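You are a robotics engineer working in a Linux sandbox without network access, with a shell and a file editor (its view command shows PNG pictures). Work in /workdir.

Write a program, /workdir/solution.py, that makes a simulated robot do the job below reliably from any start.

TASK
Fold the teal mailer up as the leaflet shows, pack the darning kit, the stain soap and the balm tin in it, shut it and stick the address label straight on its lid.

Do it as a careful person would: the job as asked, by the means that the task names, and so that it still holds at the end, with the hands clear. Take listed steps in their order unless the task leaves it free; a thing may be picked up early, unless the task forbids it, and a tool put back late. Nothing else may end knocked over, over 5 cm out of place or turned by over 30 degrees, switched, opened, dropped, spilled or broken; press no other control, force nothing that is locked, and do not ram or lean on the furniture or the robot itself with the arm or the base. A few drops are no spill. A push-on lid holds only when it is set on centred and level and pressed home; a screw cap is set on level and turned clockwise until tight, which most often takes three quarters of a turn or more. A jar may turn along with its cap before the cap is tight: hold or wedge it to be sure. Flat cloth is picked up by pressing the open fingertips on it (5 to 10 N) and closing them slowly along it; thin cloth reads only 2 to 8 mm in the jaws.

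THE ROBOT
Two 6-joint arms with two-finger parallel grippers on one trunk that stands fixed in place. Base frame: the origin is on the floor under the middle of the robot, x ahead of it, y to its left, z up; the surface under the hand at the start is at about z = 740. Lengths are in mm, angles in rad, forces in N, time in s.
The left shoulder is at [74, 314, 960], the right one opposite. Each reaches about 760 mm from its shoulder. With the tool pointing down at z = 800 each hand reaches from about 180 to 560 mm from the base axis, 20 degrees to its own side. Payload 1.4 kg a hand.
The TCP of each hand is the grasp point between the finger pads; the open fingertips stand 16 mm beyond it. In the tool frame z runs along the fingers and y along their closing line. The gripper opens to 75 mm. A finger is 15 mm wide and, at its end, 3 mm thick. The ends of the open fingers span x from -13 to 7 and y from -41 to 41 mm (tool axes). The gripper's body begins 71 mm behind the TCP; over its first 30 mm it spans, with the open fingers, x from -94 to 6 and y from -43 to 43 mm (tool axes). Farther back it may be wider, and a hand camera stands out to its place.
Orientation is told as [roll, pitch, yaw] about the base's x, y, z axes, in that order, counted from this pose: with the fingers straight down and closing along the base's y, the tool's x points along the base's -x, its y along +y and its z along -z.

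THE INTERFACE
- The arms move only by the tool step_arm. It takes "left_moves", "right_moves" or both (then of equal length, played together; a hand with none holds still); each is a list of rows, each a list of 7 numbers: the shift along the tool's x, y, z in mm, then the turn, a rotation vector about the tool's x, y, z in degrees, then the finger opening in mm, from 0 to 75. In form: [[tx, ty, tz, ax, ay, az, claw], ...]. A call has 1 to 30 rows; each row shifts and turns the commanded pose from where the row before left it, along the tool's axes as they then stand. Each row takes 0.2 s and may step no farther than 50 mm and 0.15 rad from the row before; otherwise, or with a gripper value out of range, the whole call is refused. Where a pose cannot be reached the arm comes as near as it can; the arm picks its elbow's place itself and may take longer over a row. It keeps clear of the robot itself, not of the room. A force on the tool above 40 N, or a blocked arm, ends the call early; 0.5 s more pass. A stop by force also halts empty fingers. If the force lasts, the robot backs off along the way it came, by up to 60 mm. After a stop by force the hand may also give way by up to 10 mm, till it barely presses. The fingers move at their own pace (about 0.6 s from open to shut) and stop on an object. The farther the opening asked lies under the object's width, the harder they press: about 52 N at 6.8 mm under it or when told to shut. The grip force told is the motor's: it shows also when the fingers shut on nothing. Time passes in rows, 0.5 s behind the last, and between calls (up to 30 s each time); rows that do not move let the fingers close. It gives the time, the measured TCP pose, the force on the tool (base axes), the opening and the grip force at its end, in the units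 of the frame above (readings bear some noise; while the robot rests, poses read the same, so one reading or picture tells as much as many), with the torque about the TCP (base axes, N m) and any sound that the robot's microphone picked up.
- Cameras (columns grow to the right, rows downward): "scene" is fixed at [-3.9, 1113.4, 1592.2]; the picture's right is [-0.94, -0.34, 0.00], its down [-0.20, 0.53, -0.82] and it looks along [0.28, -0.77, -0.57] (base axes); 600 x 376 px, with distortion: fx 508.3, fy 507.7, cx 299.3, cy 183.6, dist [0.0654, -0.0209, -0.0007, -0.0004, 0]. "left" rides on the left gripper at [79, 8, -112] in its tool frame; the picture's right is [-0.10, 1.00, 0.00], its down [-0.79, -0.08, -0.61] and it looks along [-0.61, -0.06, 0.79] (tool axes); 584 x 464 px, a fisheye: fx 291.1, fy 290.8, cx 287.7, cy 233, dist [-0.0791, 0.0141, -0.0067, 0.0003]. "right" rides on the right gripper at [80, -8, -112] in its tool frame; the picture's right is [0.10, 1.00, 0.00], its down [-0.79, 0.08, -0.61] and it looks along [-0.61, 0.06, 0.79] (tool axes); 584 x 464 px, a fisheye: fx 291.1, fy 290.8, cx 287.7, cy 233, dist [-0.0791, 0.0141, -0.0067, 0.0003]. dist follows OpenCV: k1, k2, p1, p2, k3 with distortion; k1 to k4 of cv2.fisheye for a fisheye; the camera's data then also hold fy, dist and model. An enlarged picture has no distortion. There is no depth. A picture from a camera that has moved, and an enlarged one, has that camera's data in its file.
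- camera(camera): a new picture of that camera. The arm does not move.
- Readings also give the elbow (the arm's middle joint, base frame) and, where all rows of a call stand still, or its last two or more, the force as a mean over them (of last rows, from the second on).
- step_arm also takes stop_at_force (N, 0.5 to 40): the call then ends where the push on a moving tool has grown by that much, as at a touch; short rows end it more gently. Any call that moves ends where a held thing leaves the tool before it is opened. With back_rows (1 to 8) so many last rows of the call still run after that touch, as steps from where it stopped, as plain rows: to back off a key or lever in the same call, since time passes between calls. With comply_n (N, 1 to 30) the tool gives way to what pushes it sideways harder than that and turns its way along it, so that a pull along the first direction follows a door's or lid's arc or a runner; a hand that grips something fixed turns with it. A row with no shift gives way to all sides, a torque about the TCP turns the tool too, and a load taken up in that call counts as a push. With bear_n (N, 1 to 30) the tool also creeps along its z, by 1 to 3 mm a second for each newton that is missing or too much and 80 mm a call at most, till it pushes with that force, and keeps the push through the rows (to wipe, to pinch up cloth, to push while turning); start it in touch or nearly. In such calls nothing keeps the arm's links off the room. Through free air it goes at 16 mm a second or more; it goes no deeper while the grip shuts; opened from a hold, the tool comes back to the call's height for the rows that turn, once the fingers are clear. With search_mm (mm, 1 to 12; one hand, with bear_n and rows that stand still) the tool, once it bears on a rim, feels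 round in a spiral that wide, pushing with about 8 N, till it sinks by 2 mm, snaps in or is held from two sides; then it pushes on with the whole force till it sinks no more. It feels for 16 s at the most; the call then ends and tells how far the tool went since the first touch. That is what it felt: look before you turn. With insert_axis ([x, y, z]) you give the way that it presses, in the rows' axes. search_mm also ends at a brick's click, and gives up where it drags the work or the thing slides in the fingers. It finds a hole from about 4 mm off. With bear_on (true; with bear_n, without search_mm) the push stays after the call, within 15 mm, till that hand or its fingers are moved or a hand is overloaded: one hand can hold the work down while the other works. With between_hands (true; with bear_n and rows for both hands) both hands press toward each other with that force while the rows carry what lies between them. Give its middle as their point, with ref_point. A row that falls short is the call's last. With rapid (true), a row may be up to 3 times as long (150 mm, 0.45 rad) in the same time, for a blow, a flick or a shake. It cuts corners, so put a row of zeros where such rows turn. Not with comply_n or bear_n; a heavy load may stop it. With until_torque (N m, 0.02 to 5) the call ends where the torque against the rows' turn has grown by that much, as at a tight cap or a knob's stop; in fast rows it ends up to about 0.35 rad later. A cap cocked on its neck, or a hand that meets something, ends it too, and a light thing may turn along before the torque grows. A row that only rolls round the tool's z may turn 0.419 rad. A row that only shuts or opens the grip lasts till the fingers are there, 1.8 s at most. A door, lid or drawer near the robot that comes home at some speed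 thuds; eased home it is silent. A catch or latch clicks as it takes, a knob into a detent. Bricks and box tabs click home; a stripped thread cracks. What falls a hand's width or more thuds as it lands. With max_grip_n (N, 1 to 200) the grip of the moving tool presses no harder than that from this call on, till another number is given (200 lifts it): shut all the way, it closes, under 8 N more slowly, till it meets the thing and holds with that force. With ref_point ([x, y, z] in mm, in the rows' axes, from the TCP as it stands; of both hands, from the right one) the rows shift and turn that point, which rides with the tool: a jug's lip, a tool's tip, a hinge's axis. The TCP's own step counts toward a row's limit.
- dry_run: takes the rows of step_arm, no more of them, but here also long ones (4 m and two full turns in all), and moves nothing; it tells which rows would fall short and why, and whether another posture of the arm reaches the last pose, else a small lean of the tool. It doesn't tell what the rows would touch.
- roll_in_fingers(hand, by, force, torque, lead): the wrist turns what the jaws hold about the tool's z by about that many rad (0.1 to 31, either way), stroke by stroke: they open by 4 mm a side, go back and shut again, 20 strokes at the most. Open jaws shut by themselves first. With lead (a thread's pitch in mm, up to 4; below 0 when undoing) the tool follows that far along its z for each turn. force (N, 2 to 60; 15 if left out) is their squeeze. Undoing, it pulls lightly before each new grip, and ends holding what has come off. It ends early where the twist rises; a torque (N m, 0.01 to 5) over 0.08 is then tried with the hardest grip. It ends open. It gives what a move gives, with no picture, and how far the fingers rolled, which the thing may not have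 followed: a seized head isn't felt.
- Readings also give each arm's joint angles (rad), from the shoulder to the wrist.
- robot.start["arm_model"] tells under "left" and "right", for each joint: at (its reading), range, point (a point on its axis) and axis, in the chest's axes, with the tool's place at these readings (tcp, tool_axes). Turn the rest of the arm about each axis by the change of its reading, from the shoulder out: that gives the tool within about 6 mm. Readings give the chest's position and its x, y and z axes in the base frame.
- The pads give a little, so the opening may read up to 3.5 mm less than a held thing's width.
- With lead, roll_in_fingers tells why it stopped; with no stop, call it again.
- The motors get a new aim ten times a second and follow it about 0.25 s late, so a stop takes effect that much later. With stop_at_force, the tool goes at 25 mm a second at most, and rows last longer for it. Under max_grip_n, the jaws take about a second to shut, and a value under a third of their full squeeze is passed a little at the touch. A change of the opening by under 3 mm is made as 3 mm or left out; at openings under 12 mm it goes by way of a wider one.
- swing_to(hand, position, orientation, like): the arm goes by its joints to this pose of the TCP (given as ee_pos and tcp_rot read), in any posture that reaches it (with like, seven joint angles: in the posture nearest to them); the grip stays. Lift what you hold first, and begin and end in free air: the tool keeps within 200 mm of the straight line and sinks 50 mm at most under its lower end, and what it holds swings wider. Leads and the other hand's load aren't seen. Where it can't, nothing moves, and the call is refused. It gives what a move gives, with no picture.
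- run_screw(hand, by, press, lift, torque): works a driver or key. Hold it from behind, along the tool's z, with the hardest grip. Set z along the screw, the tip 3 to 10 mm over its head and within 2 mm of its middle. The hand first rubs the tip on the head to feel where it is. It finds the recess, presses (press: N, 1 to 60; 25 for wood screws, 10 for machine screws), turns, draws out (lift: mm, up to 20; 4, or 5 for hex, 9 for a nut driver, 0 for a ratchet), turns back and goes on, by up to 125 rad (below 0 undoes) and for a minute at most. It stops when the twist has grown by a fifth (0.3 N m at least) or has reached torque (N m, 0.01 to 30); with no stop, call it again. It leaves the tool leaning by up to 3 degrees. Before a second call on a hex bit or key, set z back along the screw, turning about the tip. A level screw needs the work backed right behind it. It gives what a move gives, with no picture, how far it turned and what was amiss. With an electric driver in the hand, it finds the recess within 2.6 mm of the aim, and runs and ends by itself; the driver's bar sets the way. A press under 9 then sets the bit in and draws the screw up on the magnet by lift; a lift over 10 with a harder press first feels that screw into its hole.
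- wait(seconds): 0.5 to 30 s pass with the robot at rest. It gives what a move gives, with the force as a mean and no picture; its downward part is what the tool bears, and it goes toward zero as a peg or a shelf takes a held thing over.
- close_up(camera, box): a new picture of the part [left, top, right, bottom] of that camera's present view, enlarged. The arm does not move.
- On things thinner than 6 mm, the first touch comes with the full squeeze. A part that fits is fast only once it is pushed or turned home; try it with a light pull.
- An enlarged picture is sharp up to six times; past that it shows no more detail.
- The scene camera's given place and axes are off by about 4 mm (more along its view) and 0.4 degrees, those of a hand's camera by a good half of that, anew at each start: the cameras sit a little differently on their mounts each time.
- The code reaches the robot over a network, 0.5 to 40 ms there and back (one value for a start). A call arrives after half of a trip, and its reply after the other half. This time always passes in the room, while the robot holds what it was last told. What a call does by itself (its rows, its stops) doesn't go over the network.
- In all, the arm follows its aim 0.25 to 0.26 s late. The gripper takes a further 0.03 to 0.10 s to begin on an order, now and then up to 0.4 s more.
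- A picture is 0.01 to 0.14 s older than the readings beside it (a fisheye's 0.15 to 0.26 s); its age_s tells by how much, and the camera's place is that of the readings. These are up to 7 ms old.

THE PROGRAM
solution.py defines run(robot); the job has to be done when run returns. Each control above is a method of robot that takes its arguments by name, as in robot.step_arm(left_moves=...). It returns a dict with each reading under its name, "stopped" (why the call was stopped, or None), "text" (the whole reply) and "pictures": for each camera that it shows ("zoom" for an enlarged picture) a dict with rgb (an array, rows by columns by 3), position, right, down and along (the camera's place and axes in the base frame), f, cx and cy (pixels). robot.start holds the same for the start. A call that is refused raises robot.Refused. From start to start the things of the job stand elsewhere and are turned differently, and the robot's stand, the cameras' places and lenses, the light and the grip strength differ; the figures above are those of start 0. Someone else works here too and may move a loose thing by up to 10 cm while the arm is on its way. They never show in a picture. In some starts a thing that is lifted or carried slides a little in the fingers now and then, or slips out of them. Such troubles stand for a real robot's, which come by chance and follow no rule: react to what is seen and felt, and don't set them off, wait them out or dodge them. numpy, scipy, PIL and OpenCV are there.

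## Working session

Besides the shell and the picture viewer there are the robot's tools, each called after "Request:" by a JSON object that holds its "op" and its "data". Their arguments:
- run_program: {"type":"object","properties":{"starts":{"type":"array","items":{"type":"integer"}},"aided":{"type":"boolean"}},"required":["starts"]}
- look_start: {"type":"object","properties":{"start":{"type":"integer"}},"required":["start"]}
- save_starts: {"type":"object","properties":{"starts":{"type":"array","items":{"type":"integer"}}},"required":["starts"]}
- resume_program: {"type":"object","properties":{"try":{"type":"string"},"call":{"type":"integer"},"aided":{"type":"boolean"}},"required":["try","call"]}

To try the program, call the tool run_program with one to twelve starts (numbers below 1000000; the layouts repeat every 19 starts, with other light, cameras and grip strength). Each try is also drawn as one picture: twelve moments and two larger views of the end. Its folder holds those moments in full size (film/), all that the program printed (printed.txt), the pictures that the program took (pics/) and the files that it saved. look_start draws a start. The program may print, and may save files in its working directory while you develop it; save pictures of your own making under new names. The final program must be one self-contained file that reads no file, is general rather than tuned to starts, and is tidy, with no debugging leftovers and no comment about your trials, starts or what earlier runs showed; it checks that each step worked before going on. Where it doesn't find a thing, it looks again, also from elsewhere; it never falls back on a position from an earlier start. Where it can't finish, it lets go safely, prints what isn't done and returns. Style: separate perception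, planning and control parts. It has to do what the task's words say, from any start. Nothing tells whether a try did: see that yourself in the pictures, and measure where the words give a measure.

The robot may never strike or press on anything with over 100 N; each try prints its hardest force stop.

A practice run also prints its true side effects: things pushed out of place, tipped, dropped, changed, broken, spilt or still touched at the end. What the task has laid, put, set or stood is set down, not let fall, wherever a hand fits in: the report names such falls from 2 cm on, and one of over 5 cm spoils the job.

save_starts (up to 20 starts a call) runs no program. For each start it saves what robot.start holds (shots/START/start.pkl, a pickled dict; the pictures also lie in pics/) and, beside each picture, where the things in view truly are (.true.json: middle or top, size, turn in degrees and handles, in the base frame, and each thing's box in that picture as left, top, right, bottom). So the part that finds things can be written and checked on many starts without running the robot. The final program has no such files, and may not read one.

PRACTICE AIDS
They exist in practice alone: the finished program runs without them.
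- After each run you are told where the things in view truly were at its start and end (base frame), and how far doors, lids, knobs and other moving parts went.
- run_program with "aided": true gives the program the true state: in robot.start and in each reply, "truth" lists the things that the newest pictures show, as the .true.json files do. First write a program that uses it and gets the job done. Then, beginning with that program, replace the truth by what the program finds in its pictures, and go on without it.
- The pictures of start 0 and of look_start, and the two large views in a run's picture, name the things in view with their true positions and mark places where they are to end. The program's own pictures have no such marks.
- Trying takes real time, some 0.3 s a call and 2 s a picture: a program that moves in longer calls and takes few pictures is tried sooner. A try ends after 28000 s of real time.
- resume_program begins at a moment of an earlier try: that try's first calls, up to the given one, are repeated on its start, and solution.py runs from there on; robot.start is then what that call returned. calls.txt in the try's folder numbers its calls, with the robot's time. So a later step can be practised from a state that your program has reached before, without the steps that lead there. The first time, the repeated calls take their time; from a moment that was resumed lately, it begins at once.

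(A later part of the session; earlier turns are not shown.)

View /tmp/check.png

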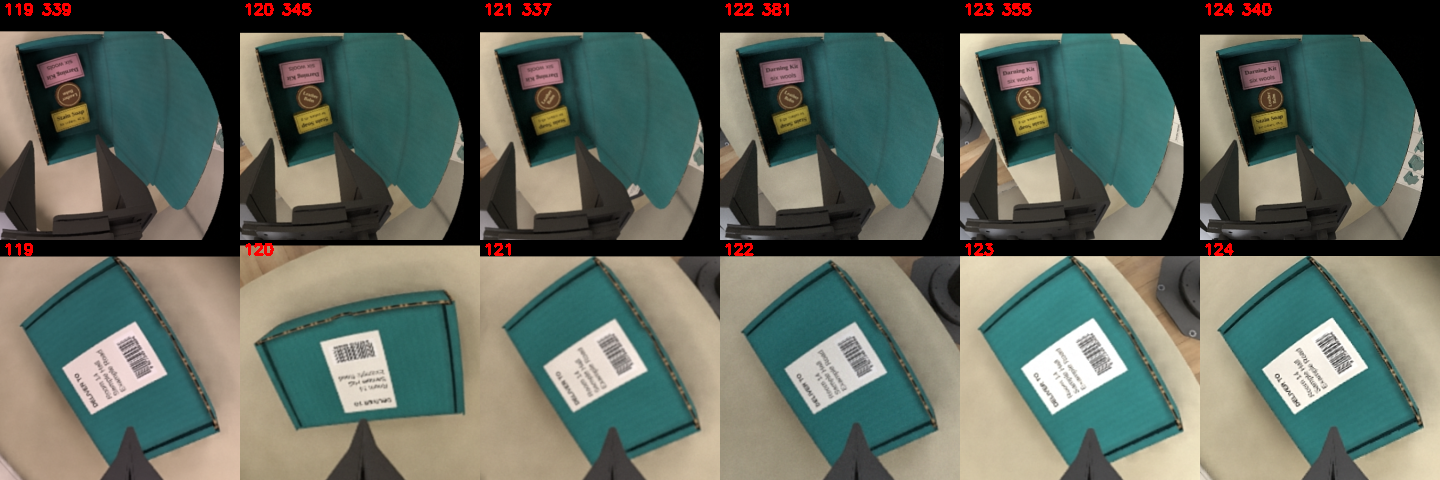

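Request:
{"op": "run_program", "data": {"starts": [125,126,127,128,129,130,131]}}

```text
start 125: the program ran to its end; ended at 97 s after 54 calls; force stops 0; side effects: none; picture: runs/143_start125/film.png
truly, at the start (base frame, mm): teal mailer middle [428.0, -69.0, 741.0], turned -76.0 degrees; darning kit middle [644.0, 237.0, 748.0], turned -69.0 degrees; teal mailer inside top [432.0, -68.0, 743.0], turned -76.0 degrees; stain soap middle [404.0, 330.0, 748.0], turned 71.0 degrees; balm tin middle [552.0, 347.0, 748.0], turned -132.0 degrees; address label middle [348.0, -375.0, 815.0], turned -108.0 degrees; teal mailer front wall middle [333.0, -93.0, 741.0], turned to 0.0 degrees (shut 90.0, open 0.0); teal mailer right front ear middle [366.0, -217.0, 741.0], turned to -0.0 degrees (shut 90.0, open 0.0); teal mailer left front ear middle [303.0, 32.0, 741.0], turned to -0.0 degrees (shut 90.0, open 0.0); teal mailer right outer wall middle [462.0, -202.0, 741.0], turned to 0.0 degrees (shut 90.0, open 0.0); teal mailer right wall top middle [471.0, -238.0, 741.0], turned to 0.0 degrees (shut 90.0, open 0.0); teal mailer left outer wall middle [394.0, 65.0, 741.0], turned to 0.0 degrees (shut 90.0, open 0.0); teal mailer left inner wall middle [376.0, 137.0, 741.0], turned to 0.0 degrees (shut 90.0, open 0.0); teal mailer right inner wall middle [480.0, -274.0, 741.0], turned to 0.0 degrees (shut 90.0, open 0.0); teal mailer back wall middle [523.0, -45.0, 741.0], turned to -0.0 degrees (shut 90.0, open 0.0); teal mailer left wall top middle [385.0, 101.0, 741.0], turned to 0.0 degrees (shut 90.0, open 0.0)
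truly, at the end (base frame, mm): teal mailer middle [428.0, -69.0, 741.0], turned -76.0 degrees; darning kit middle [644.0, 237.0, 748.0], turned -69.0 degrees; teal mailer inside top [432.0, -68.0, 743.0], turned -76.0 degrees; stain soap middle [404.0, 330.0, 748.0], turned 71.0 degrees; balm tin middle [552.0, 347.0, 748.0], turned -132.0 degrees; address label middle [348.0, -375.0, 815.0], turned -108.0 degrees; label feeder middle [384.0, -387.0, 777.0], turned -108.0 degrees; teal mailer right front ear middle [366.0, -217.0, 741.0], turned to -0.0 degrees (shut 90.0, open 0.0); teal mailer right inner wall middle [480.0, -274.0, 741.0], turned to 0.0 degrees (shut 90.0, open 0.0); teal mailer right wall top middle [471.0, -238.0, 741.0], turned to 0.0 degrees (shut 90.0, open 0.0); teal mailer right outer wall middle [462.0, -202.0, 741.0], turned to 0.0 degrees (shut 90.0, open 0.0); teal mailer left inner wall middle [376.0, 137.0, 741.0], turned to 0.0 degrees (shut 90.0, open 0.0); teal mailer front wall middle [333.0, -93.0, 741.0], turned to 0.0 degrees (shut 90.0, open 0.0); teal mailer left wall top middle [385.0, 101.0, 741.0], turned to 0.0 degrees (shut 90.0, open 0.0); teal mailer left outer wall middle [394.0, 65.0, 741.0], turned to 0.0 degrees (shut 90.0, open 0.0); teal mailer right back ear middle [554.0, -170.0, 741.0], turned to 0.0 degrees (shut 90.0, open 0.0)
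truly, parts that move: teal mailer front wall turns from 90 (shut) to 0 (open) degrees: 0 at the start, 0 to 0 on the way, 0 at the end; teal mailer right front ear turns from 90 (shut) to 0 (open) degrees: -0 at the start, -0 to -0 on the way, -0 at the end; teal mailer left front ear turns from 90 (shut) to 0 (open) degrees: -0 at the start, -0 to -0 on the way, -0 at the end; teal mailer right outer wall turns from 90 (shut) to 0 (open) degrees: 0 at the start, 0 to 0 on the way, 0 at the end; teal mailer right wall top turns from 90 (shut) to 0 (open) degrees: 0 at the start, 0 to 0 on the way, 0 at the end; teal mailer left outer wall turns from 90 (shut) to 0 (open) degrees: 0 at the start, 0 to 0 on the way, 0 at the end; teal mailer left inner wall turns from 90 (shut) to 0 (open) degrees: 0 at the start, 0 to 0 on the way, 0 at the end; teal mailer right inner wall turns from 90 (shut) to 0 (open) degrees: 0 at the start, 0 to 0 on the way, 0 at the end
Stopped: the right hand finds no place to look from. Not done: finding the things, raising the back wall, raising the front wall, folding the left wall, folding the right wall, packing the three items, shutting the lid, sticking the label on.

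start 126: the program ran to its end; ended at 878 s after 414 calls; force stops 0; side effects: none; picture: runs/143_start126/film.png
truly, at the start (base frame, mm): teal mailer middle [419.0, -77.0, 741.0], turned -69.0 degrees; darning kit middle [585.0, 331.0, 748.0], turned 175.0 degrees; teal mailer inside top [423.0, -76.0, 743.0], turned -69.0 degrees; stain soap middle [426.0, 310.0, 748.0], turned -90.0 degrees; balm tin middle [607.0, 203.0, 748.0], turned 22.0 degrees; address label middle [493.0, -417.0, 815.0], turned -93.0 degrees; label feeder middle [531.0, -419.0, 777.0], turned -93.0 degrees; teal mailer right front ear middle [374.0, -232.0, 741.0], turned to -0.0 degrees (shut 90.0, open 0.0); teal mailer right inner wall middle [494.0, -275.0, 741.0], turned to 0.0 degrees (shut 90.0, open 0.0); teal mailer right wall top middle [481.0, -241.0, 741.0], turned to 0.0 degrees (shut 90.0, open 0.0); teal mailer right outer wall middle [468.0, -206.0, 741.0], turned to 0.0 degrees (shut 90.0, open 0.0); teal mailer front wall middle [328.0, -112.0, 741.0], turned to 0.0 degrees (shut 90.0, open 0.0)
truly, at the end (base frame, mm): teal mailer middle [396.0, 20.0, 741.0], turned -93.0 degrees; teal mailer inside top [400.0, 20.0, 743.0], turned -93.0 degrees; balm tin middle [405.0, 18.0, 751.0], turned -5.0 degrees; address label middle [397.0, 19.0, 809.0], turned -93.0 degrees; label feeder middle [530.0, -419.0, 777.0], turned -93.0 degrees; teal mailer left wall top middle [401.0, 120.0, 809.0], turned to 92.7 degrees (shut 90.0, open 0.0); teal mailer left front ear middle [366.0, 122.0, 775.0], turned to 89.6 degrees (shut 90.0, open 0.0); teal mailer left outer wall middle [402.0, 123.0, 776.0], turned to 89.6 degrees (shut 90.0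, open 0.0); teal mailer left inner wall middle [401.0, 116.0, 776.0], turned to 86.7 degrees (shut 90.0, open 0.0); teal mailer left lid wing middle [401.0, 106.0, 782.0], turned to 102.5 degrees (shut 90.0, open 0.0); teal mailer left back ear middle [436.0, 118.0, 774.0], turned to 89.6 degrees (shut 90.0, open 0.0); teal mailer right wall top middle [391.0, -80.0, 809.0], turned to 93.5 degrees (shut 90.0, open 0.0); teal mailer right front ear middle [355.0, -78.0, 775.0], turned to 89.6 degrees (shut 90.0, open 0.0); teal mailer right outer wall middle [391.0, -84.0, 776.0], turned to 89.6 degrees (shut 90.0, open 0.0); teal mailer right inner wall middle [391.0, -76.0, 776.0], turned to 85.9 degrees (shut 90.0, open 0.0); teal mailer right lid wing middle [392.0, -66.0, 782.0], turned to 103.2 degrees (shut 90.0, open 0.0)
truly, parts that move: teal mailer right front ear turns from 90 (shut) to 0 (open) degrees: -0 at the start, -0 to 149.5 on the way, 89.6 at the end; teal mailer right inner wall turns from 90 (shut) to 0 (open) degrees: 0 at the start, 0 to 101.2 on the way, 85.9 at the end; teal mailer right wall top turns from 90 (shut) to 0 (open) degrees: 0 at the start, 0 to 97.9 on the way, 93.5 at the end; teal mailer right outer wall turns from 90 (shut) to 0 (open) degrees: 0 at the start, -2.2 to 90.4 on the way, 89.6 at the end; teal mailer front wall turns from 90 (shut) to 0 (open) degrees: 0 at the start, 0 to 89.5 on the way, 89.3 at the end; teal mailer right back ear turns from 90 (shut) to 0 (open) degrees: 0 at the start, -77.1 to 169.6 on the way, 89.6 at the end; teal mailer back wall turns from 90 (shut) to 0 (open) degrees: -0 at the start, -0 to 161.8 on the way, 91 at the end; teal mailer left outer wall turns from 90 (shut) to 0 (open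) degrees: 0 at the start, -0.2 to 90.4 on the way, 89.6 at the end
The mailer is folded, packed, shut and labelled.

start 127: the program ran to its end; ended at 920 s after 432 calls; force stops 0; side effects: none; picture: runs/143_start127/film.png
truly, at the start (base frame, mm): teal mailer middle [304.0, -39.0, 741.0], turned -105.0 degrees; darning kit middle [235.0, 346.0, 748.0], turned -147.0 degrees; teal mailer inside top [308.0, -40.0, 743.0], turned -105.0 degrees; stain soap middle [244.0, 216.0, 748.0], turned 119.0 degrees; balm tin middle [462.0, 290.0, 748.0], turned 47.0 degrees; address label middle [476.0, -380.0, 815.0], turned -122.0 degrees; teal mailer back wall middle [399.0, -65.0, 741.0], turned to -0.0 degrees (shut 90.0, open 0.0); teal mailer right outer wall middle [268.0, -171.0, 741.0], turned to 0.0 degrees (shut 90.0, open 0.0); teal mailer right back ear middle [364.0, -188.0, 741.0], turned to 0.0 degrees (shut 90.0, open 0.0); teal mailer front wall middle [210.0, -13.0, 741.0], turned to 0.0 degrees (shut 90.0, open 0.0); teal mailer right wall top middle [258.0, -208.0, 741.0], turned to 0.0 degrees (shut 90.0, open 0.0); teal mailer right front ear middle [177.0, -138.0, 741.0], turned to -0.0 degrees (shut 90.0, open 0.0); teal mailer lid middle [492.0, -90.0, 741.0], turned to -0.0 degrees (shut 90.0, open 0.0); teal mailer right inner wall middle [249.0, -243.0, 741.0], turned to 0.0 degrees (shut 90.0, open 0.0); teal mailer left outer wall middle [340.0, 94.0, 741.0], turned to 0.0 degrees (shut 90.0, open 0.0); teal mailer left back ear middle [431.0, 60.0, 741.0], turned to 0.0 degrees (shut 90.0, open 0.0)
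truly, at the end (base frame, mm): teal mailer middle [397.0, 28.0, 741.0], turned -90.0 degrees; teal mailer inside top [401.0, 28.0, 743.0], turned -90.0 degrees; stain soap middle [390.0, -21.0, 751.0], turned -178.0 degrees; balm tin middle [398.0, 26.0, 751.0], turned -101.0 degrees; address label middle [398.0, 30.0, 809.0], turned -89.0 degrees; label feeder middle [509.0, -400.0, 777.0], turned -122.0 degrees; teal mailer left wall top middle [396.0, 128.0, 809.0], turned to 92.6 degrees (shut 90.0, open 0.0); teal mailer left front ear middle [361.0, 128.0, 775.0], turned to 89.6 degrees (shut 90.0, open 0.0); teal mailer left outer wall middle [396.0, 131.0, 776.0], turned to 89.6 degrees (shut 90.0, open 0.0); teal mailer left inner wall middle [396.0, 124.0, 776.0], turned to 86.8 degrees (shut 90.0, open 0.0); teal mailer left lid wing middle [397.0, 114.0, 782.0], turned to 102.5 degrees (shut 90.0, open 0.0); teal mailer left back ear middle [431.0, 128.0, 774.0], turned to 89.6 degrees (shut 90.0, open 0.0); teal mailer right wall top middle [398.0, -72.0, 810.0], turned to 89.2 degrees (shut 90.0, open 0.0); teal mailer right front ear middle [362.0, -72.0, 775.0], turned to 89.6 degrees (shut 90.0, open 0.0); teal mailer right outer wall middle [398.0, -76.0, 776.0], turned to 89.6 degrees (shut 90.0, open 0.0); teal mailer right inner wall middle [398.0, -68.0, 776.0], turned to 90.2 degrees (shut 90.0, open 0.0)
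truly, parts that move: teal mailer back wall turns from 90 (shut) to 0 (open) degrees: -0 at the start, -0 to 161.8 on the way, 91 at the end; teal mailer right outer wall turns from 90 (shut) to 0 (open) degrees: 0 at the start, -1 to 90.4 on the way, 89.6 at the end; teal mailer right back ear turns from 90 (shut) to 0 (open) degrees: 0 at the start, -77 to 166.7 on the way, 89.6 at the end; teal mailer front wall turns from 90 (shut) to 0 (open) degrees: 0 at the start, 0 to 89.5 on the way, 89.3 at the end; teal mailer right wall top turns from 90 (shut) to 0 (open) degrees: 0 at the start, 0 to 98.6 on the way, 89.2 at the end; teal mailer right front ear turns from 90 (shut) to 0 (open) degrees: -0 at the start, -0 to 150.6 on the way, 89.6 at the end; teal mailer lid turns from 90 (shut) to 0 (open) degrees: -0 at the start, -8.3 to 91.1 on the way, 91.1 at the end; teal mailer right inner wall turns from 90 (shut) to 0 (open) degrees: 0 at the start, 0 to 109.6 on the way, 90.2 at the end
The mailer is folded, packed, shut and labelled.

start 128: the program ran to its end; ended at 925 s after 441 calls; force stops 0; side effects: none; picture: runs/143_start128/film.png
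truly, at the start (base frame, mm): teal mailer middle [366.0, -116.0, 741.0], turned -62.0 degrees; darning kit middle [303.0, 264.0, 748.0], turned -96.0 degrees; teal mailer inside top [370.0, -115.0, 743.0], turned -62.0 degrees; stain soap middle [410.0, 381.0, 748.0], turned -126.0 degrees; balm tin middle [480.0, 233.0, 748.0], turned 23.0 degrees; address label middle [358.0, -486.0, 815.0], turned -115.0 degrees; teal mailer left back ear middle [393.0, 42.0, 741.0], turned to 0.0 degrees (shut 90.0, open 0.0); teal mailer left inner wall middle [268.0, 71.0, 741.0], turned to 0.0 degrees (shut 90.0, open 0.0); teal mailer left front ear middle [221.0, -47.0, 741.0], turned to -0.0 degrees (shut 90.0, open 0.0); teal mailer left wall top middle [285.0, 39.0, 741.0], turned to 0.0 degrees (shut 90.0, open 0.0); teal mailer front wall middle [280.0, -162.0, 741.0], turned to 0.0 degrees (shut 90.0, open 0.0); teal mailer left lid wing middle [485.0, 78.0, 741.0], turned to 0.0 degrees (shut 90.0, open 0.0); teal mailer left outer wall middle [303.0, 5.0, 741.0], turned to 0.0 degrees (shut 90.0, open 0.0); teal mailer back wall middle [453.0, -71.0, 741.0], turned to -0.0 degrees (shut 90.0, open 0.0); teal mailer right front ear middle [340.0, -275.0, 741.0], turned to -0.0 degrees (shut 90.0, open 0.0); teal mailer right outer wall middle [430.0, -238.0, 741.0], turned to 0.0 degrees (shut 90.0, open 0.0)
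truly, at the end (base frame, mm): teal mailer middle [396.0, 54.0, 741.0], turned -94.0 degrees; address label middle [399.0, 53.0, 809.0], turned -95.0 degrees; label feeder middle [392.0, -502.0, 777.0], turned -115.0 degrees; teal mailer left wall top middle [404.0, 154.0, 809.0], turned to 91.4 degrees (shut 90.0, open 0.0); teal mailer left outer wall middle [404.0, 157.0, 776.0], turned to 89.6 degrees (shut 90.0, open 0.0); teal mailer left inner wall middle [403.0, 150.0, 776.0], turned to 88.0 degrees (shut 90.0, open 0.0); teal mailer left lid wing middle [403.0, 140.0, 782.0], turned to 102.5 degrees (shut 90.0, open 0.0); teal mailer front wall middle [332.0, 59.0, 775.0], turned to 89.3 degrees (shut 90.0, open 0.0); teal mailer tuck flap middle [335.0, 59.0, 774.0], turned to 88.5 degrees (shut 90.0, open 0.0); teal mailer lid middle [396.0, 54.0, 807.0], turned to 91.1 degrees (shut 90.0, open 0.0); teal mailer right wall top middle [388.0, -46.0, 810.0], turned to 90.2 degrees (shut 90.0, open 0.0); teal mailer right front ear middle [353.0, -43.0, 775.0], turned to 89.6 degrees (shut 90.0, open 0.0); teal mailer right outer wall middle [388.0, -49.0, 776.0], turned to 89.6 degrees (shut 90.0, open 0.0); teal mailer right inner wall middle [389.0, -42.0, 776.0], turned to 89.2 degrees (shut 90.0, open 0.0); teal mailer right lid wing middle [390.0, -32.0, 782.0], turned to 103.2 degrees (shut 90.0, open 0.0); teal mailer right back ear middle [423.0, -49.0, 774.0], turned to 89.6 degrees (shut 90.0, open 0.0)
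truly, parts that move: teal mailer left back ear turns from 90 (shut) to 0 (open) degrees: 0 at the start, -76.6 to 148.9 on the way, 89.6 at the end; teal mailer left inner wall turns from 90 (shut) to 0 (open) degrees: 0 at the start, 0 to 109.6 on the way, 88 at the end; teal mailer left front ear turns from 90 (shut) to 0 (open) degrees: -0 at the start, -0 to 155.9 on the way, 89.6 at the end; teal mailer left wall top turns from 90 (shut) to 0 (open) degrees: 0 at the start, 0 to 98 on the way, 91.4 at the end; teal mailer front wall turns from 90 (shut) to 0 (open) degrees: 0 at the start, 0 to 89.5 on the way, 89.3 at the end; teal mailer left lid wing turns from 90 (shut) to 0 (open) degrees: 0 at the start, -23 to 172 on the way, 102.5 at the end; teal mailer left outer wall turns from 90 (shut) to 0 (open) degrees: 0 at the start, -0.1 to 90.4 on the way, 89.6 at the end; teal mailer back wall turns from 90 (shut) to 0 (open) degrees: -0 at the start, -0 to 161.7 on the way, 91 at the end
The mailer is folded, packed, shut and labelled.

start 129: the program ran to its end; ended at 927 s after 434 calls; force stops 0; side effects: none; picture: runs/143_start129/film.png
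truly, at the start (base frame, mm): teal mailer middle [394.0, -38.0, 741.0], turned -81.0 degrees; darning kit middle [384.0, 327.0, 748.0], turned 134.0 degrees; teal mailer inside top [398.0, -37.0, 743.0], turned -81.0 degrees; stain soap middle [509.0, 183.0, 748.0], turned -41.0 degrees; balm tin middle [555.0, 292.0, 748.0], turned 54.0 degrees; address label middle [356.0, -415.0, 815.0], turned -113.0 degrees; teal mailer left inner wall middle [360.0, 171.0, 741.0], turned to 0.0 degrees (shut 90.0, open 0.0); teal mailer left wall top middle [366.0, 135.0, 741.0], turned to 0.0 degrees (shut 90.0, open 0.0); teal mailer left outer wall middle [372.0, 98.0, 741.0], turned to 0.0 degrees (shut 90.0, open 0.0); teal mailer left front ear middle [278.0, 74.0, 741.0], turned to -0.0 degrees (shut 90.0, open 0.0); teal mailer left back ear middle [469.0, 105.0, 741.0], turned to 0.0 degrees (shut 90.0, open 0.0); teal mailer front wall middle [297.0, -54.0, 741.0], turned to 0.0 degrees (shut 90.0, open 0.0); teal mailer right front ear middle [319.0, -181.0, 741.0], turned to -0.0 degrees (shut 90.0, open 0.0); teal mailer left lid wing middle [568.0, 109.0, 741.0], turned to 0.0 degrees (shut 90.0, open 0.0); teal mailer right outer wall middle [416.0, -174.0, 741.0], turned to 0.0 degrees (shut 90.0, open 0.0); teal mailer back wall middle [491.0, -22.0, 741.0], turned to -0.0 degrees (shut 90.0, open 0.0)
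truly, at the end (base frame, mm): teal mailer middle [401.0, 22.0, 741.0], turned -94.0 degrees; darning kit middle [400.0, 70.0, 751.0], turned 176.0 degrees; teal mailer inside top [405.0, 22.0, 743.0], turned -94.0 degrees; stain soap middle [396.0, -29.0, 751.0], turned 0.0 degrees; balm tin middle [406.0, 20.0, 751.0], turned -22.0 degrees; address label middle [401.0, 22.0, 809.0], turned -93.0 degrees; label feeder middle [391.0, -430.0, 777.0], turned -113.0 degrees; teal mailer left wall top middle [407.0, 122.0, 809.0], turned to 92.1 degrees (shut 90.0, open 0.0); teal mailer left front ear middle [371.0, 124.0, 775.0], turned to 89.6 degrees (shut 90.0, open 0.0); teal mailer left outer wall middle [407.0, 125.0, 776.0], turned to 89.6 degrees (shut 90.0, open 0.0); teal mailer left inner wall middle [407.0, 118.0, 776.0], turned to 87.3 degrees (shut 90.0, open 0.0); teal mailer left lid wing middle [407.0, 108.0, 782.0], turned to 102.4 degrees (shut 90.0, open 0.0); teal mailer left back ear middle [441.0, 120.0, 774.0], turned to 89.6 degrees (shut 90.0, open 0.0); teal mailer right wall top middle [394.0, -78.0, 809.0], turned to 92.7 degrees (shut 90.0, open 0.0); teal mailer right front ear middle [359.0, -76.0, 775.0], turned to 89.6 degrees (shut 90.0, open 0.0); teal mailer right outer wall middle [394.0, -81.0, 776.0], turned to 89.6 degrees (shut 90.0, open 0.0)
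truly, parts that move: teal mailer left inner wall turns from 90 (shut) to 0 (open) degrees: 0 at the start, 0 to 107.4 on the way, 87.3 at the end; teal mailer left wall top turns from 90 (shut) to 0 (open) degrees: 0 at the start, 0 to 98 on the way, 92.1 at the end; teal mailer left outer wall turns from 90 (shut) to 0 (open) degrees: 0 at the start, -0.1 to 90.3 on the way, 89.6 at the end; teal mailer left front ear turns from 90 (shut) to 0 (open) degrees: -0 at the start, -0 to 150.9 on the way, 89.6 at the end; teal mailer left back ear turns from 90 (shut) to 0 (open) degrees: 0 at the start, -77.5 to 159.4 on the way, 89.6 at the end; teal mailer front wall turns from 90 (shut) to 0 (open) degrees: 0 at the start, 0 to 89.5 on the way, 89.3 at the end; teal mailer right front ear turns from 90 (shut) to 0 (open) degrees: -0 at the start, -0 to 153.5 on the way, 89.6 at the end; teal mailer left lid wing turns from 90 (shut) to 0 (open) degrees: 0 at the start, -25.3 to 172 on the way, 102.4 at the end
The mailer is folded, packed, shut and labelled.

start 130: the program ran to its end; ended at 904 s after 407 calls; force stops 0; side effects: none; picture: runs/143_start130/film.png
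truly, at the start (base frame, mm): teal mailer middle [356.0, 133.0, 741.0], turned -109.0 degrees; darning kit middle [411.0, 521.0, 748.0], turned 152.0 degrees; teal mailer inside top [359.0, 131.0, 743.0], turned -109.0 degrees; stain soap middle [674.0, 274.0, 748.0], turned 107.0 degrees; balm tin middle [299.0, 516.0, 748.0], turned 19.0 degrees; address label middle [558.0, -208.0, 815.0], turned -82.0 degrees; teal mailer right outer wall middle [310.0, 3.0, 741.0], turned to 0.0 degrees (shut 90.0, open 0.0); teal mailer right front ear middle [221.0, 43.0, 741.0], turned to -0.0 degrees (shut 90.0, open 0.0); teal mailer right wall top middle [297.0, -32.0, 741.0], turned to 0.0 degrees (shut 90.0, open 0.0); teal mailer right inner wall middle [285.0, -67.0, 741.0], turned to 0.0 degrees (shut 90.0, open 0.0); teal mailer front wall middle [263.0, 165.0, 741.0], turned to 0.0 degrees (shut 90.0, open 0.0); teal mailer right back ear middle [404.0, -21.0, 741.0], turned to 0.0 degrees (shut 90.0, open 0.0); teal mailer back wall middle [448.0, 100.0, 741.0], turned to -0.0 degrees (shut 90.0, open 0.0); teal mailer left front ear middle [307.0, 286.0, 741.0], turned to -0.0 degrees (shut 90.0, open 0.0); teal mailer left inner wall middle [426.0, 332.0, 741.0], turned to 0.0 degrees (shut 90.0, open 0.0); teal mailer left wall top middle [414.0, 297.0, 741.0], turned to 0.0 degrees (shut 90.0, open 0.0)
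truly, at the end (base frame, mm): teal mailer middle [386.0, 7.0, 741.0], turned -92.0 degrees; teal mailer inside top [390.0, 7.0, 743.0], turned -92.0 degrees; stain soap middle [378.0, -38.0, 751.0], turned -179.0 degrees; address label middle [385.0, 7.0, 809.0], turned -91.0 degrees; teal mailer left wall top middle [389.0, 107.0, 810.0], turned to 90.4 degrees (shut 90.0, open 0.0); teal mailer left front ear middle [354.0, 108.0, 775.0], turned to 89.6 degrees (shut 90.0, open 0.0); teal mailer left outer wall middle [389.0, 111.0, 776.0], turned to 89.6 degrees (shut 90.0, open 0.0); teal mailer left inner wall middle [389.0, 103.0, 776.0], turned to 89.0 degrees (shut 90.0, open 0.0); teal mailer left lid wing middle [389.0, 93.0, 782.0], turned to 102.5 degrees (shut 90.0, open 0.0); teal mailer right wall top middle [382.0, -93.0, 809.0], turned to 91.5 degrees (shut 90.0, open 0.0); teal mailer left back ear middle [424.0, 106.0, 774.0], turned to 89.6 degrees (shut 90.0, open 0.0); teal mailer right front ear middle [347.0, -92.0, 775.0], turned to 89.6 degrees (shut 90.0, open 0.0); teal mailer right outer wall middle [382.0, -96.0, 776.0], turned to 89.6 degrees (shut 90.0, open 0.0); teal mailer right inner wall middle [382.0, -89.0, 776.0], turned to 87.9 degrees (shut 90.0, open 0.0); teal mailer right lid wing middle [383.0, -79.0, 782.0], turned to 103.2 degrees (shut 90.0, open 0.0); teal mailer right back ear middle [417.0, -94.0, 774.0], turned to 89.6 degrees (shut 90.0, open 0.0)
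truly, parts that move: teal mailer right outer wall turns from 90 (shut) to 0 (open) degrees: 0 at the start, 0 to 90.3 on the way, 89.6 at the end; teal mailer right front ear turns from 90 (shut) to 0 (open) degrees: -0 at the start, -0 to 152.7 on the way, 89.6 at the end; teal mailer right wall top turns from 90 (shut) to 0 (open) degrees: 0 at the start, 0 to 98.1 on the way, 91.5 at the end; teal mailer right inner wall turns from 90 (shut) to 0 (open) degrees: 0 at the start, 0 to 109 on the way, 87.9 at the end; teal mailer front wall turns from 90 (shut) to 0 (open) degrees: 0 at the start, 0 to 89.5 on the way, 89.4 at the end; teal mailer right back ear turns from 90 (shut) to 0 (open) degrees: 0 at the start, -76.9 to 160.6 on the way, 89.6 at the end; teal mailer back wall turns from 90 (shut) to 0 (open) degrees: -0 at the start, -0 to 161.8 on the way, 91 at the end; teal mailer left front ear turns from 90 (shut) to 0 (open) degrees: -0 at the start, -0 to 152.1 on the way, 89.6 at the end
The mailer is folded, packed, shut and labelled.

start 131: the program ran to its end; ended at 951 s after 441 calls; force stops 0; side effects: none; picture: runs/143_start131/film.png
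truly, at the start (base frame, mm): teal mailer middle [261.0, 33.0, 741.0], turned -65.0 degrees; darning kit middle [353.0, 478.0, 748.0], turned -140.0 degrees; teal mailer inside top [265.0, 34.0, 743.0], turned -65.0 degrees; stain soap middle [351.0, 321.0, 748.0], turned 84.0 degrees; balm tin middle [426.0, 351.0, 748.0], turned -6.0 degrees; address label middle [428.0, -316.0, 815.0], turned -58.0 degrees; teal mailer back wall middle [350.0, 75.0, 741.0], turned to -0.0 degrees (shut 90.0, open 0.0); teal mailer front wall middle [173.0, -9.0, 741.0], turned to 0.0 degrees (shut 90.0, open 0.0); teal mailer right outer wall middle [321.0, -91.0, 741.0], turned to 0.0 degrees (shut 90.0, open 0.0); teal mailer right back ear middle [404.0, -42.0, 741.0], turned to 0.0 degrees (shut 90.0, open 0.0); teal mailer right front ear middle [230.0, -125.0, 741.0], turned to -0.0 degrees (shut 90.0, open 0.0); teal mailer right wall top middle [337.0, -125.0, 741.0], turned to 0.0 degrees (shut 90.0, open 0.0); teal mailer left outer wall middle [202.0, 157.0, 741.0], turned to 0.0 degrees (shut 90.0, open 0.0); teal mailer left back ear middle [293.0, 190.0, 741.0], turned to 0.0 degrees (shut 90.0, open 0.0); teal mailer right inner wall middle [353.0, -158.0, 741.0], turned to 0.0 degrees (shut 90.0, open 0.0); teal mailer lid middle [437.0, 116.0, 741.0], turned to -0.0 degrees (shut 90.0, open 0.0)
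truly, at the end (base frame, mm): teal mailer middle [395.0, 20.0, 741.0], turned -93.0 degrees; teal mailer inside top [399.0, 20.0, 743.0], turned -93.0 degrees; stain soap middle [392.0, -27.0, 751.0], turned -1.0 degrees; balm tin middle [398.0, 21.0, 751.0], turned -82.0 degrees; address label middle [396.0, 7.0, 809.0], turned -92.0 degrees; label feeder middle [460.0, -295.0, 777.0], turned -58.0 degrees; teal mailer left wall top middle [400.0, 120.0, 810.0], turned to 89.6 degrees (shut 90.0, open 0.0); teal mailer left outer wall middle [400.0, 124.0, 776.0], turned to 89.6 degrees (shut 90.0, open 0.0); teal mailer left inner wall middle [399.0, 117.0, 776.0], turned to 89.8 degrees (shut 90.0, open 0.0); teal mailer left lid wing middle [400.0, 107.0, 782.0], turned to 102.5 degrees (shut 90.0, open 0.0); teal mailer left back ear middle [434.0, 119.0, 774.0], turned to 89.6 degrees (shut 90.0, open 0.0); teal mailer right wall top middle [391.0, -80.0, 810.0], turned to 90.2 degrees (shut 90.0, open 0.0); teal mailer right front ear middle [355.0, -78.0, 775.0], turned to 89.6 degrees (shut 90.0, open 0.0); teal mailer right outer wall middle [391.0, -83.0, 776.0], turned to 89.6 degrees (shut 90.0, open 0.0); teal mailer right inner wall middle [391.0, -76.0, 776.0], turned to 89.2 degrees (shut 90.0, open 0.0); teal mailer right lid wing middle [392.0, -66.0, 782.0], turned to 103.2 degrees (shut 90.0, open 0.0)
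truly, parts that move: teal mailer back wall turns from 90 (shut) to 0 (open) degrees: -0 at the start, -0 to 161.8 on the way, 91 at the end; teal mailer front wall turns from 90 (shut) to 0 (open) degrees: 0 at the start, 0 to 89.5 on the way, 89.3 at the end; teal mailer right outer wall turns from 90 (shut) to 0 (open) degrees: 0 at the start, -1 to 90.3 on the way, 89.6 at the end; teal mailer right back ear turns from 90 (shut) to 0 (open) degrees: 0 at the start, -76.8 to 163.7 on the way, 90 at the end; teal mailer right front ear turns from 90 (shut) to 0 (open) degrees: -0 at the start, -1.5 to 149.9 on the way, 89.6 at the end; teal mailer right wall top turns from 90 (shut) to 0 (open) degrees: 0 at the start, 0 to 98.1 on the way, 90.2 at the end; teal mailer left outer wall turns from 90 (shut) to 0 (open) degrees: 0 at the start, -0.3 to 90.4 on the way, 89.6 at the end; teal mailer left back ear turns from 90 (shut) to 0 (open) degrees: 0 at the start, -76.8 to 155.4 on the way, 89.6 at the end
The mailer is folded, packed, shut and labelled.
```

```bash
cd /workdir && mv runs/143_start125 /tmp/failed/ ; python3 check.py 143; mv /tmp/failed/143_start125 runs/; cat src/survey.py; grep -n "no place to look" -B45 -A12 src/worker.py; cat runs/143_start125/calls.txt | cut -c1-110
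```

```text
import numpy as np
from worker import *


class Surveyor(Worker):
    """Finds the things on the table, and how the hands and cameras truly stand."""

    def find_blank(self):
        views = self.eyes.first_views()
        for attempt in range(3):
            T = rough_blank(views)
            if T is not None:
                return T
            for hand, s in SIDE.items():
                lifted = shifted(self.mover[hand].aim, (0, 0, 20))
                self.mover.go(hand, [lifted, pose((300, s * (330 - 140 * attempt), lifted[2, 3]), DOWN)], rest=2)
            views = [self.eyes.take(name) for name in ('scene', *SIDE)]
        raise Trouble('the flat mailer is not to be seen')

    def sight_blank(self, view, sightings):
        spread = (25, 25, 15, 3, 3, 4) if view.name in SIDE else (20, 20, 8, 1, 1, 3)
        fit = fit_mailer([view], self.room.mailer, spread, {})
        if fit.support > 0.8 and fit.hits.sum() > 90:
            sightings.append(Sighting(view, fit))

    def calibrate(self):
        """Looks at the flat blank from many sides; gives the views that agree with each other."""
        room, eyes = self.room, self.eyes
        for attempt in range(3):
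            sightings = []
            for hand in SIDE:
                self.rest(OTHER[hand])
                self.mover.go(hand, Way(opening=0))
                middle = apply(room.mailer.T, (60, 0, 0))
                points = vantage_points(self.router(hand), middle, (270, 420), (35, 90), 900, attempt)
                for q in most_varied([q for q, _ in points], 10):
                    self.travel(hand, q, rest=2)
                    self.sight_blank(eyes.take(hand), sightings)
            self.rest('right')
            view = eyes.close_up(apply(room.mailer.T, (90, 0, 0)), 330)
            if view is not None:
                self.sight_blank(view, sightings)
            blank, misfits = eyes.calibrate(sightings, room.mailer.T)
            room.mailer = Mailer(blank)
            good = [s.view for s, m in zip(sightings, misfits) if m < 2.5]
            if all(sum(v.name == hand for v in good) >= 7 for hand in SIDE):
                return good
        raise Trouble('the cameras cannot be matched with the arms')

    def search(self, hand, name, views=()):
        """Finds an item or the label: in the given views, or else in new ones from all over that side of the table."""
        for spot in [None] * bool(views) + [(430, 350), (300, 480), (580, 400), (420, 560), (400, 100), (400, -150)]:
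            if spot is not None:
                views = [self.view_from(hand, vec(spot[0], SIDE[hand] * spot[1], TABLE), (330, 420), (55, 90))]
            T = rough_label(views) if name == 'label' else rough_item(views, name)
            if T is not None:
                T, misfit = fit_solid([self.view_from(hand, T[:3, 3], (240, 360), (55, 90))], name, T, 60)
                if misfit < 4:
                    return T
        raise Trouble(f'the {name} is not to be seen')

    def survey(self):
        room = self.room
        room.mailer = Mailer(self.find_blank())
        room.far = apply(room.mailer.T, (316, 0, 0))[0] + 30
        views = self.calibrate()
        self.eyes.learn_table(views, room.mailer.T)
        room.table = bare_table(views)
        room.near, room.far = room.mailer.T[0, 3] - 120, leaflet_foot(room.table, room.mailer.T)
        room.place_label(self.search('right', 'label', views))
        for name in ITEMS:
            room.items[name] = self.search('left', name, views)
52-        """Takes the hand up and out of the way."""
53-        self.travel(hand, pose((270, SIDE[hand] * 400, TABLE + 230), DOWN))
54-
55-    def at(self, hand, ways):
56-        return placed(self.room.mailer.T, hand, ways)
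57-
58-    def follow(self, hand, ways, **options):
59-        """Straight through ways that are given in the mailer's frame."""
60-        self.mover.go(hand, self.at(hand, ways), **options)
61-
62-    def reach(self, hand, ways, **options):
63-        """Through free air to the first of the ways in the mailer's frame, then straight through the others."""
64-        self.travel(hand, self.at(hand, ways[0]).T, ways[0].opening)
65-        self.follow(hand, ways[1:] or ways, **options)
66-
67-    def back_off(self, hand, opening, distance):
68-        """Stops pushing, opens the jaws and draws the hand back along its fingers."""
69-        self.mover.go(hand, [Way(push=NO_PUSH), Way(opening=opening), self.mover[hand].aim @ pose((0, 0, -distance))])
70-
71-    def pinch(self, hand, least, most):
72-        """Shuts the jaws; tells whether they hold something of the expected thickness."""
73-        self.mover.go(hand, Way(opening=0), rest=3)
74-        return least < self.mover[hand].width < most
75-
76-    def expect(self, folds=None, T=None):
77-        self.room.mailer = self.room.mailer.changed(T, folds)
78-
79-    def fold(self, name):
80-        return self.room.mailer.folds[name]
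81-
82-    def view_from(self, hand, target, distances, slopes, near=None, shun=(), size=45.0):
83-        """A picture of the target from a free posture, near the given one and away from the shunned eyes."""
84-        router = self.router(hand)
85-        near = self.mover[hand].q if near is None else near
86-        points = (vantage_points(router, target, distances, slopes, size=size)
87-                  or vantage_points(router, target, distances, slopes, 1800, 1, size)
88-                  or vantage_points(router, target, (200, 480), (25, 90), 900, size=size))
89-        points.sort(key=lambda p: router.distance(p[0], near)
90-                    + sum(3 * max(0, 160 - np.linalg.norm(p[1] - eye)) for eye in shun))
91-        for q, _ in points[:3]:
92-            try:
93-                self.travel(hand, q, rest=2)
94-                return self.eyes.take(hand)
95-            except Trouble:
96-                continue
97:        raise Trouble(f'the {hand} hand finds no place to look from')
98-
99-    def accept(self, fit, spread):
100-        T = fit.mailer.T
101-        self.room.mailer = fit.mailer if spread is TIPPED else fit.mailer.changed(pose(T[:3, 3], rot(EZ, heading(T))))
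102-        return fit
103-
104-    def inspect(self, hand, loose=None, near=None, spread=LYING, target=(0, 0, 50), slopes=(35, 80)):
105-        """Finds the mailer anew, with the loose folds, from near a way that the hand is about to take."""
106-        guess, views, loose = self.room.mailer, [], loose or {}
107-        if spread is not TIPPED:
108-            guess = guess.changed(levelled(guess.T))
109-        near = None if near is None else self.mover[hand].posture(self.at(hand, near).T)
1 2.8 s step_arm
2 4.8 s step_arm
3 10.0 s step_arm
4 10.0 s camera
5 13.4 s step_arm
6 13.4 s camera
7 17.0 s step_arm
8 17.0 s camera
9 19.4 s step_arm
10 19.4 s camera
11 21.4 s step_arm
12 21.4 s camera
13 23.8 s step_arm
14 23.8 s camera
15 27.4 s step_arm
16 27.4 s camera
17 30.2 s step_arm
18 30.2 s camera
19 34.6 s step_arm
20 34.7 s camera
21 37.3 s step_arm
22 37.3 s camera
23 41.1 s step_arm
24 42.9 s step_arm
25 47.0 s step_arm
26 47.0 s camera
27 48.8 s step_arm
28 48.8 s camera
29 50.8 s step_arm
30 50.8 s camera
31 55.2 s step_arm
32 55.2 s camera
33 58.2 s step_arm
34 58.2 s camera
35 60.9 s step_arm
36 60.9 s camera
37 62.9 s step_arm
38 62.9 s camera
39 65.5 s step_arm
40 65.5 s camera
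41 69.5 s step_arm
42 69.5 s camera
43 72.1 s step_arm
44 72.1 s camera
45 75.9 s step_arm
46 75.9 s close_up
47 83.8 s step_arm
48 83.8 s camera
49 90.1 s step_arm
50 90.1 s camera
51 92.3 s step_arm
52 93.0 s step_arm
53 93.9 s step_arm
54 97.1 s step_arm
```

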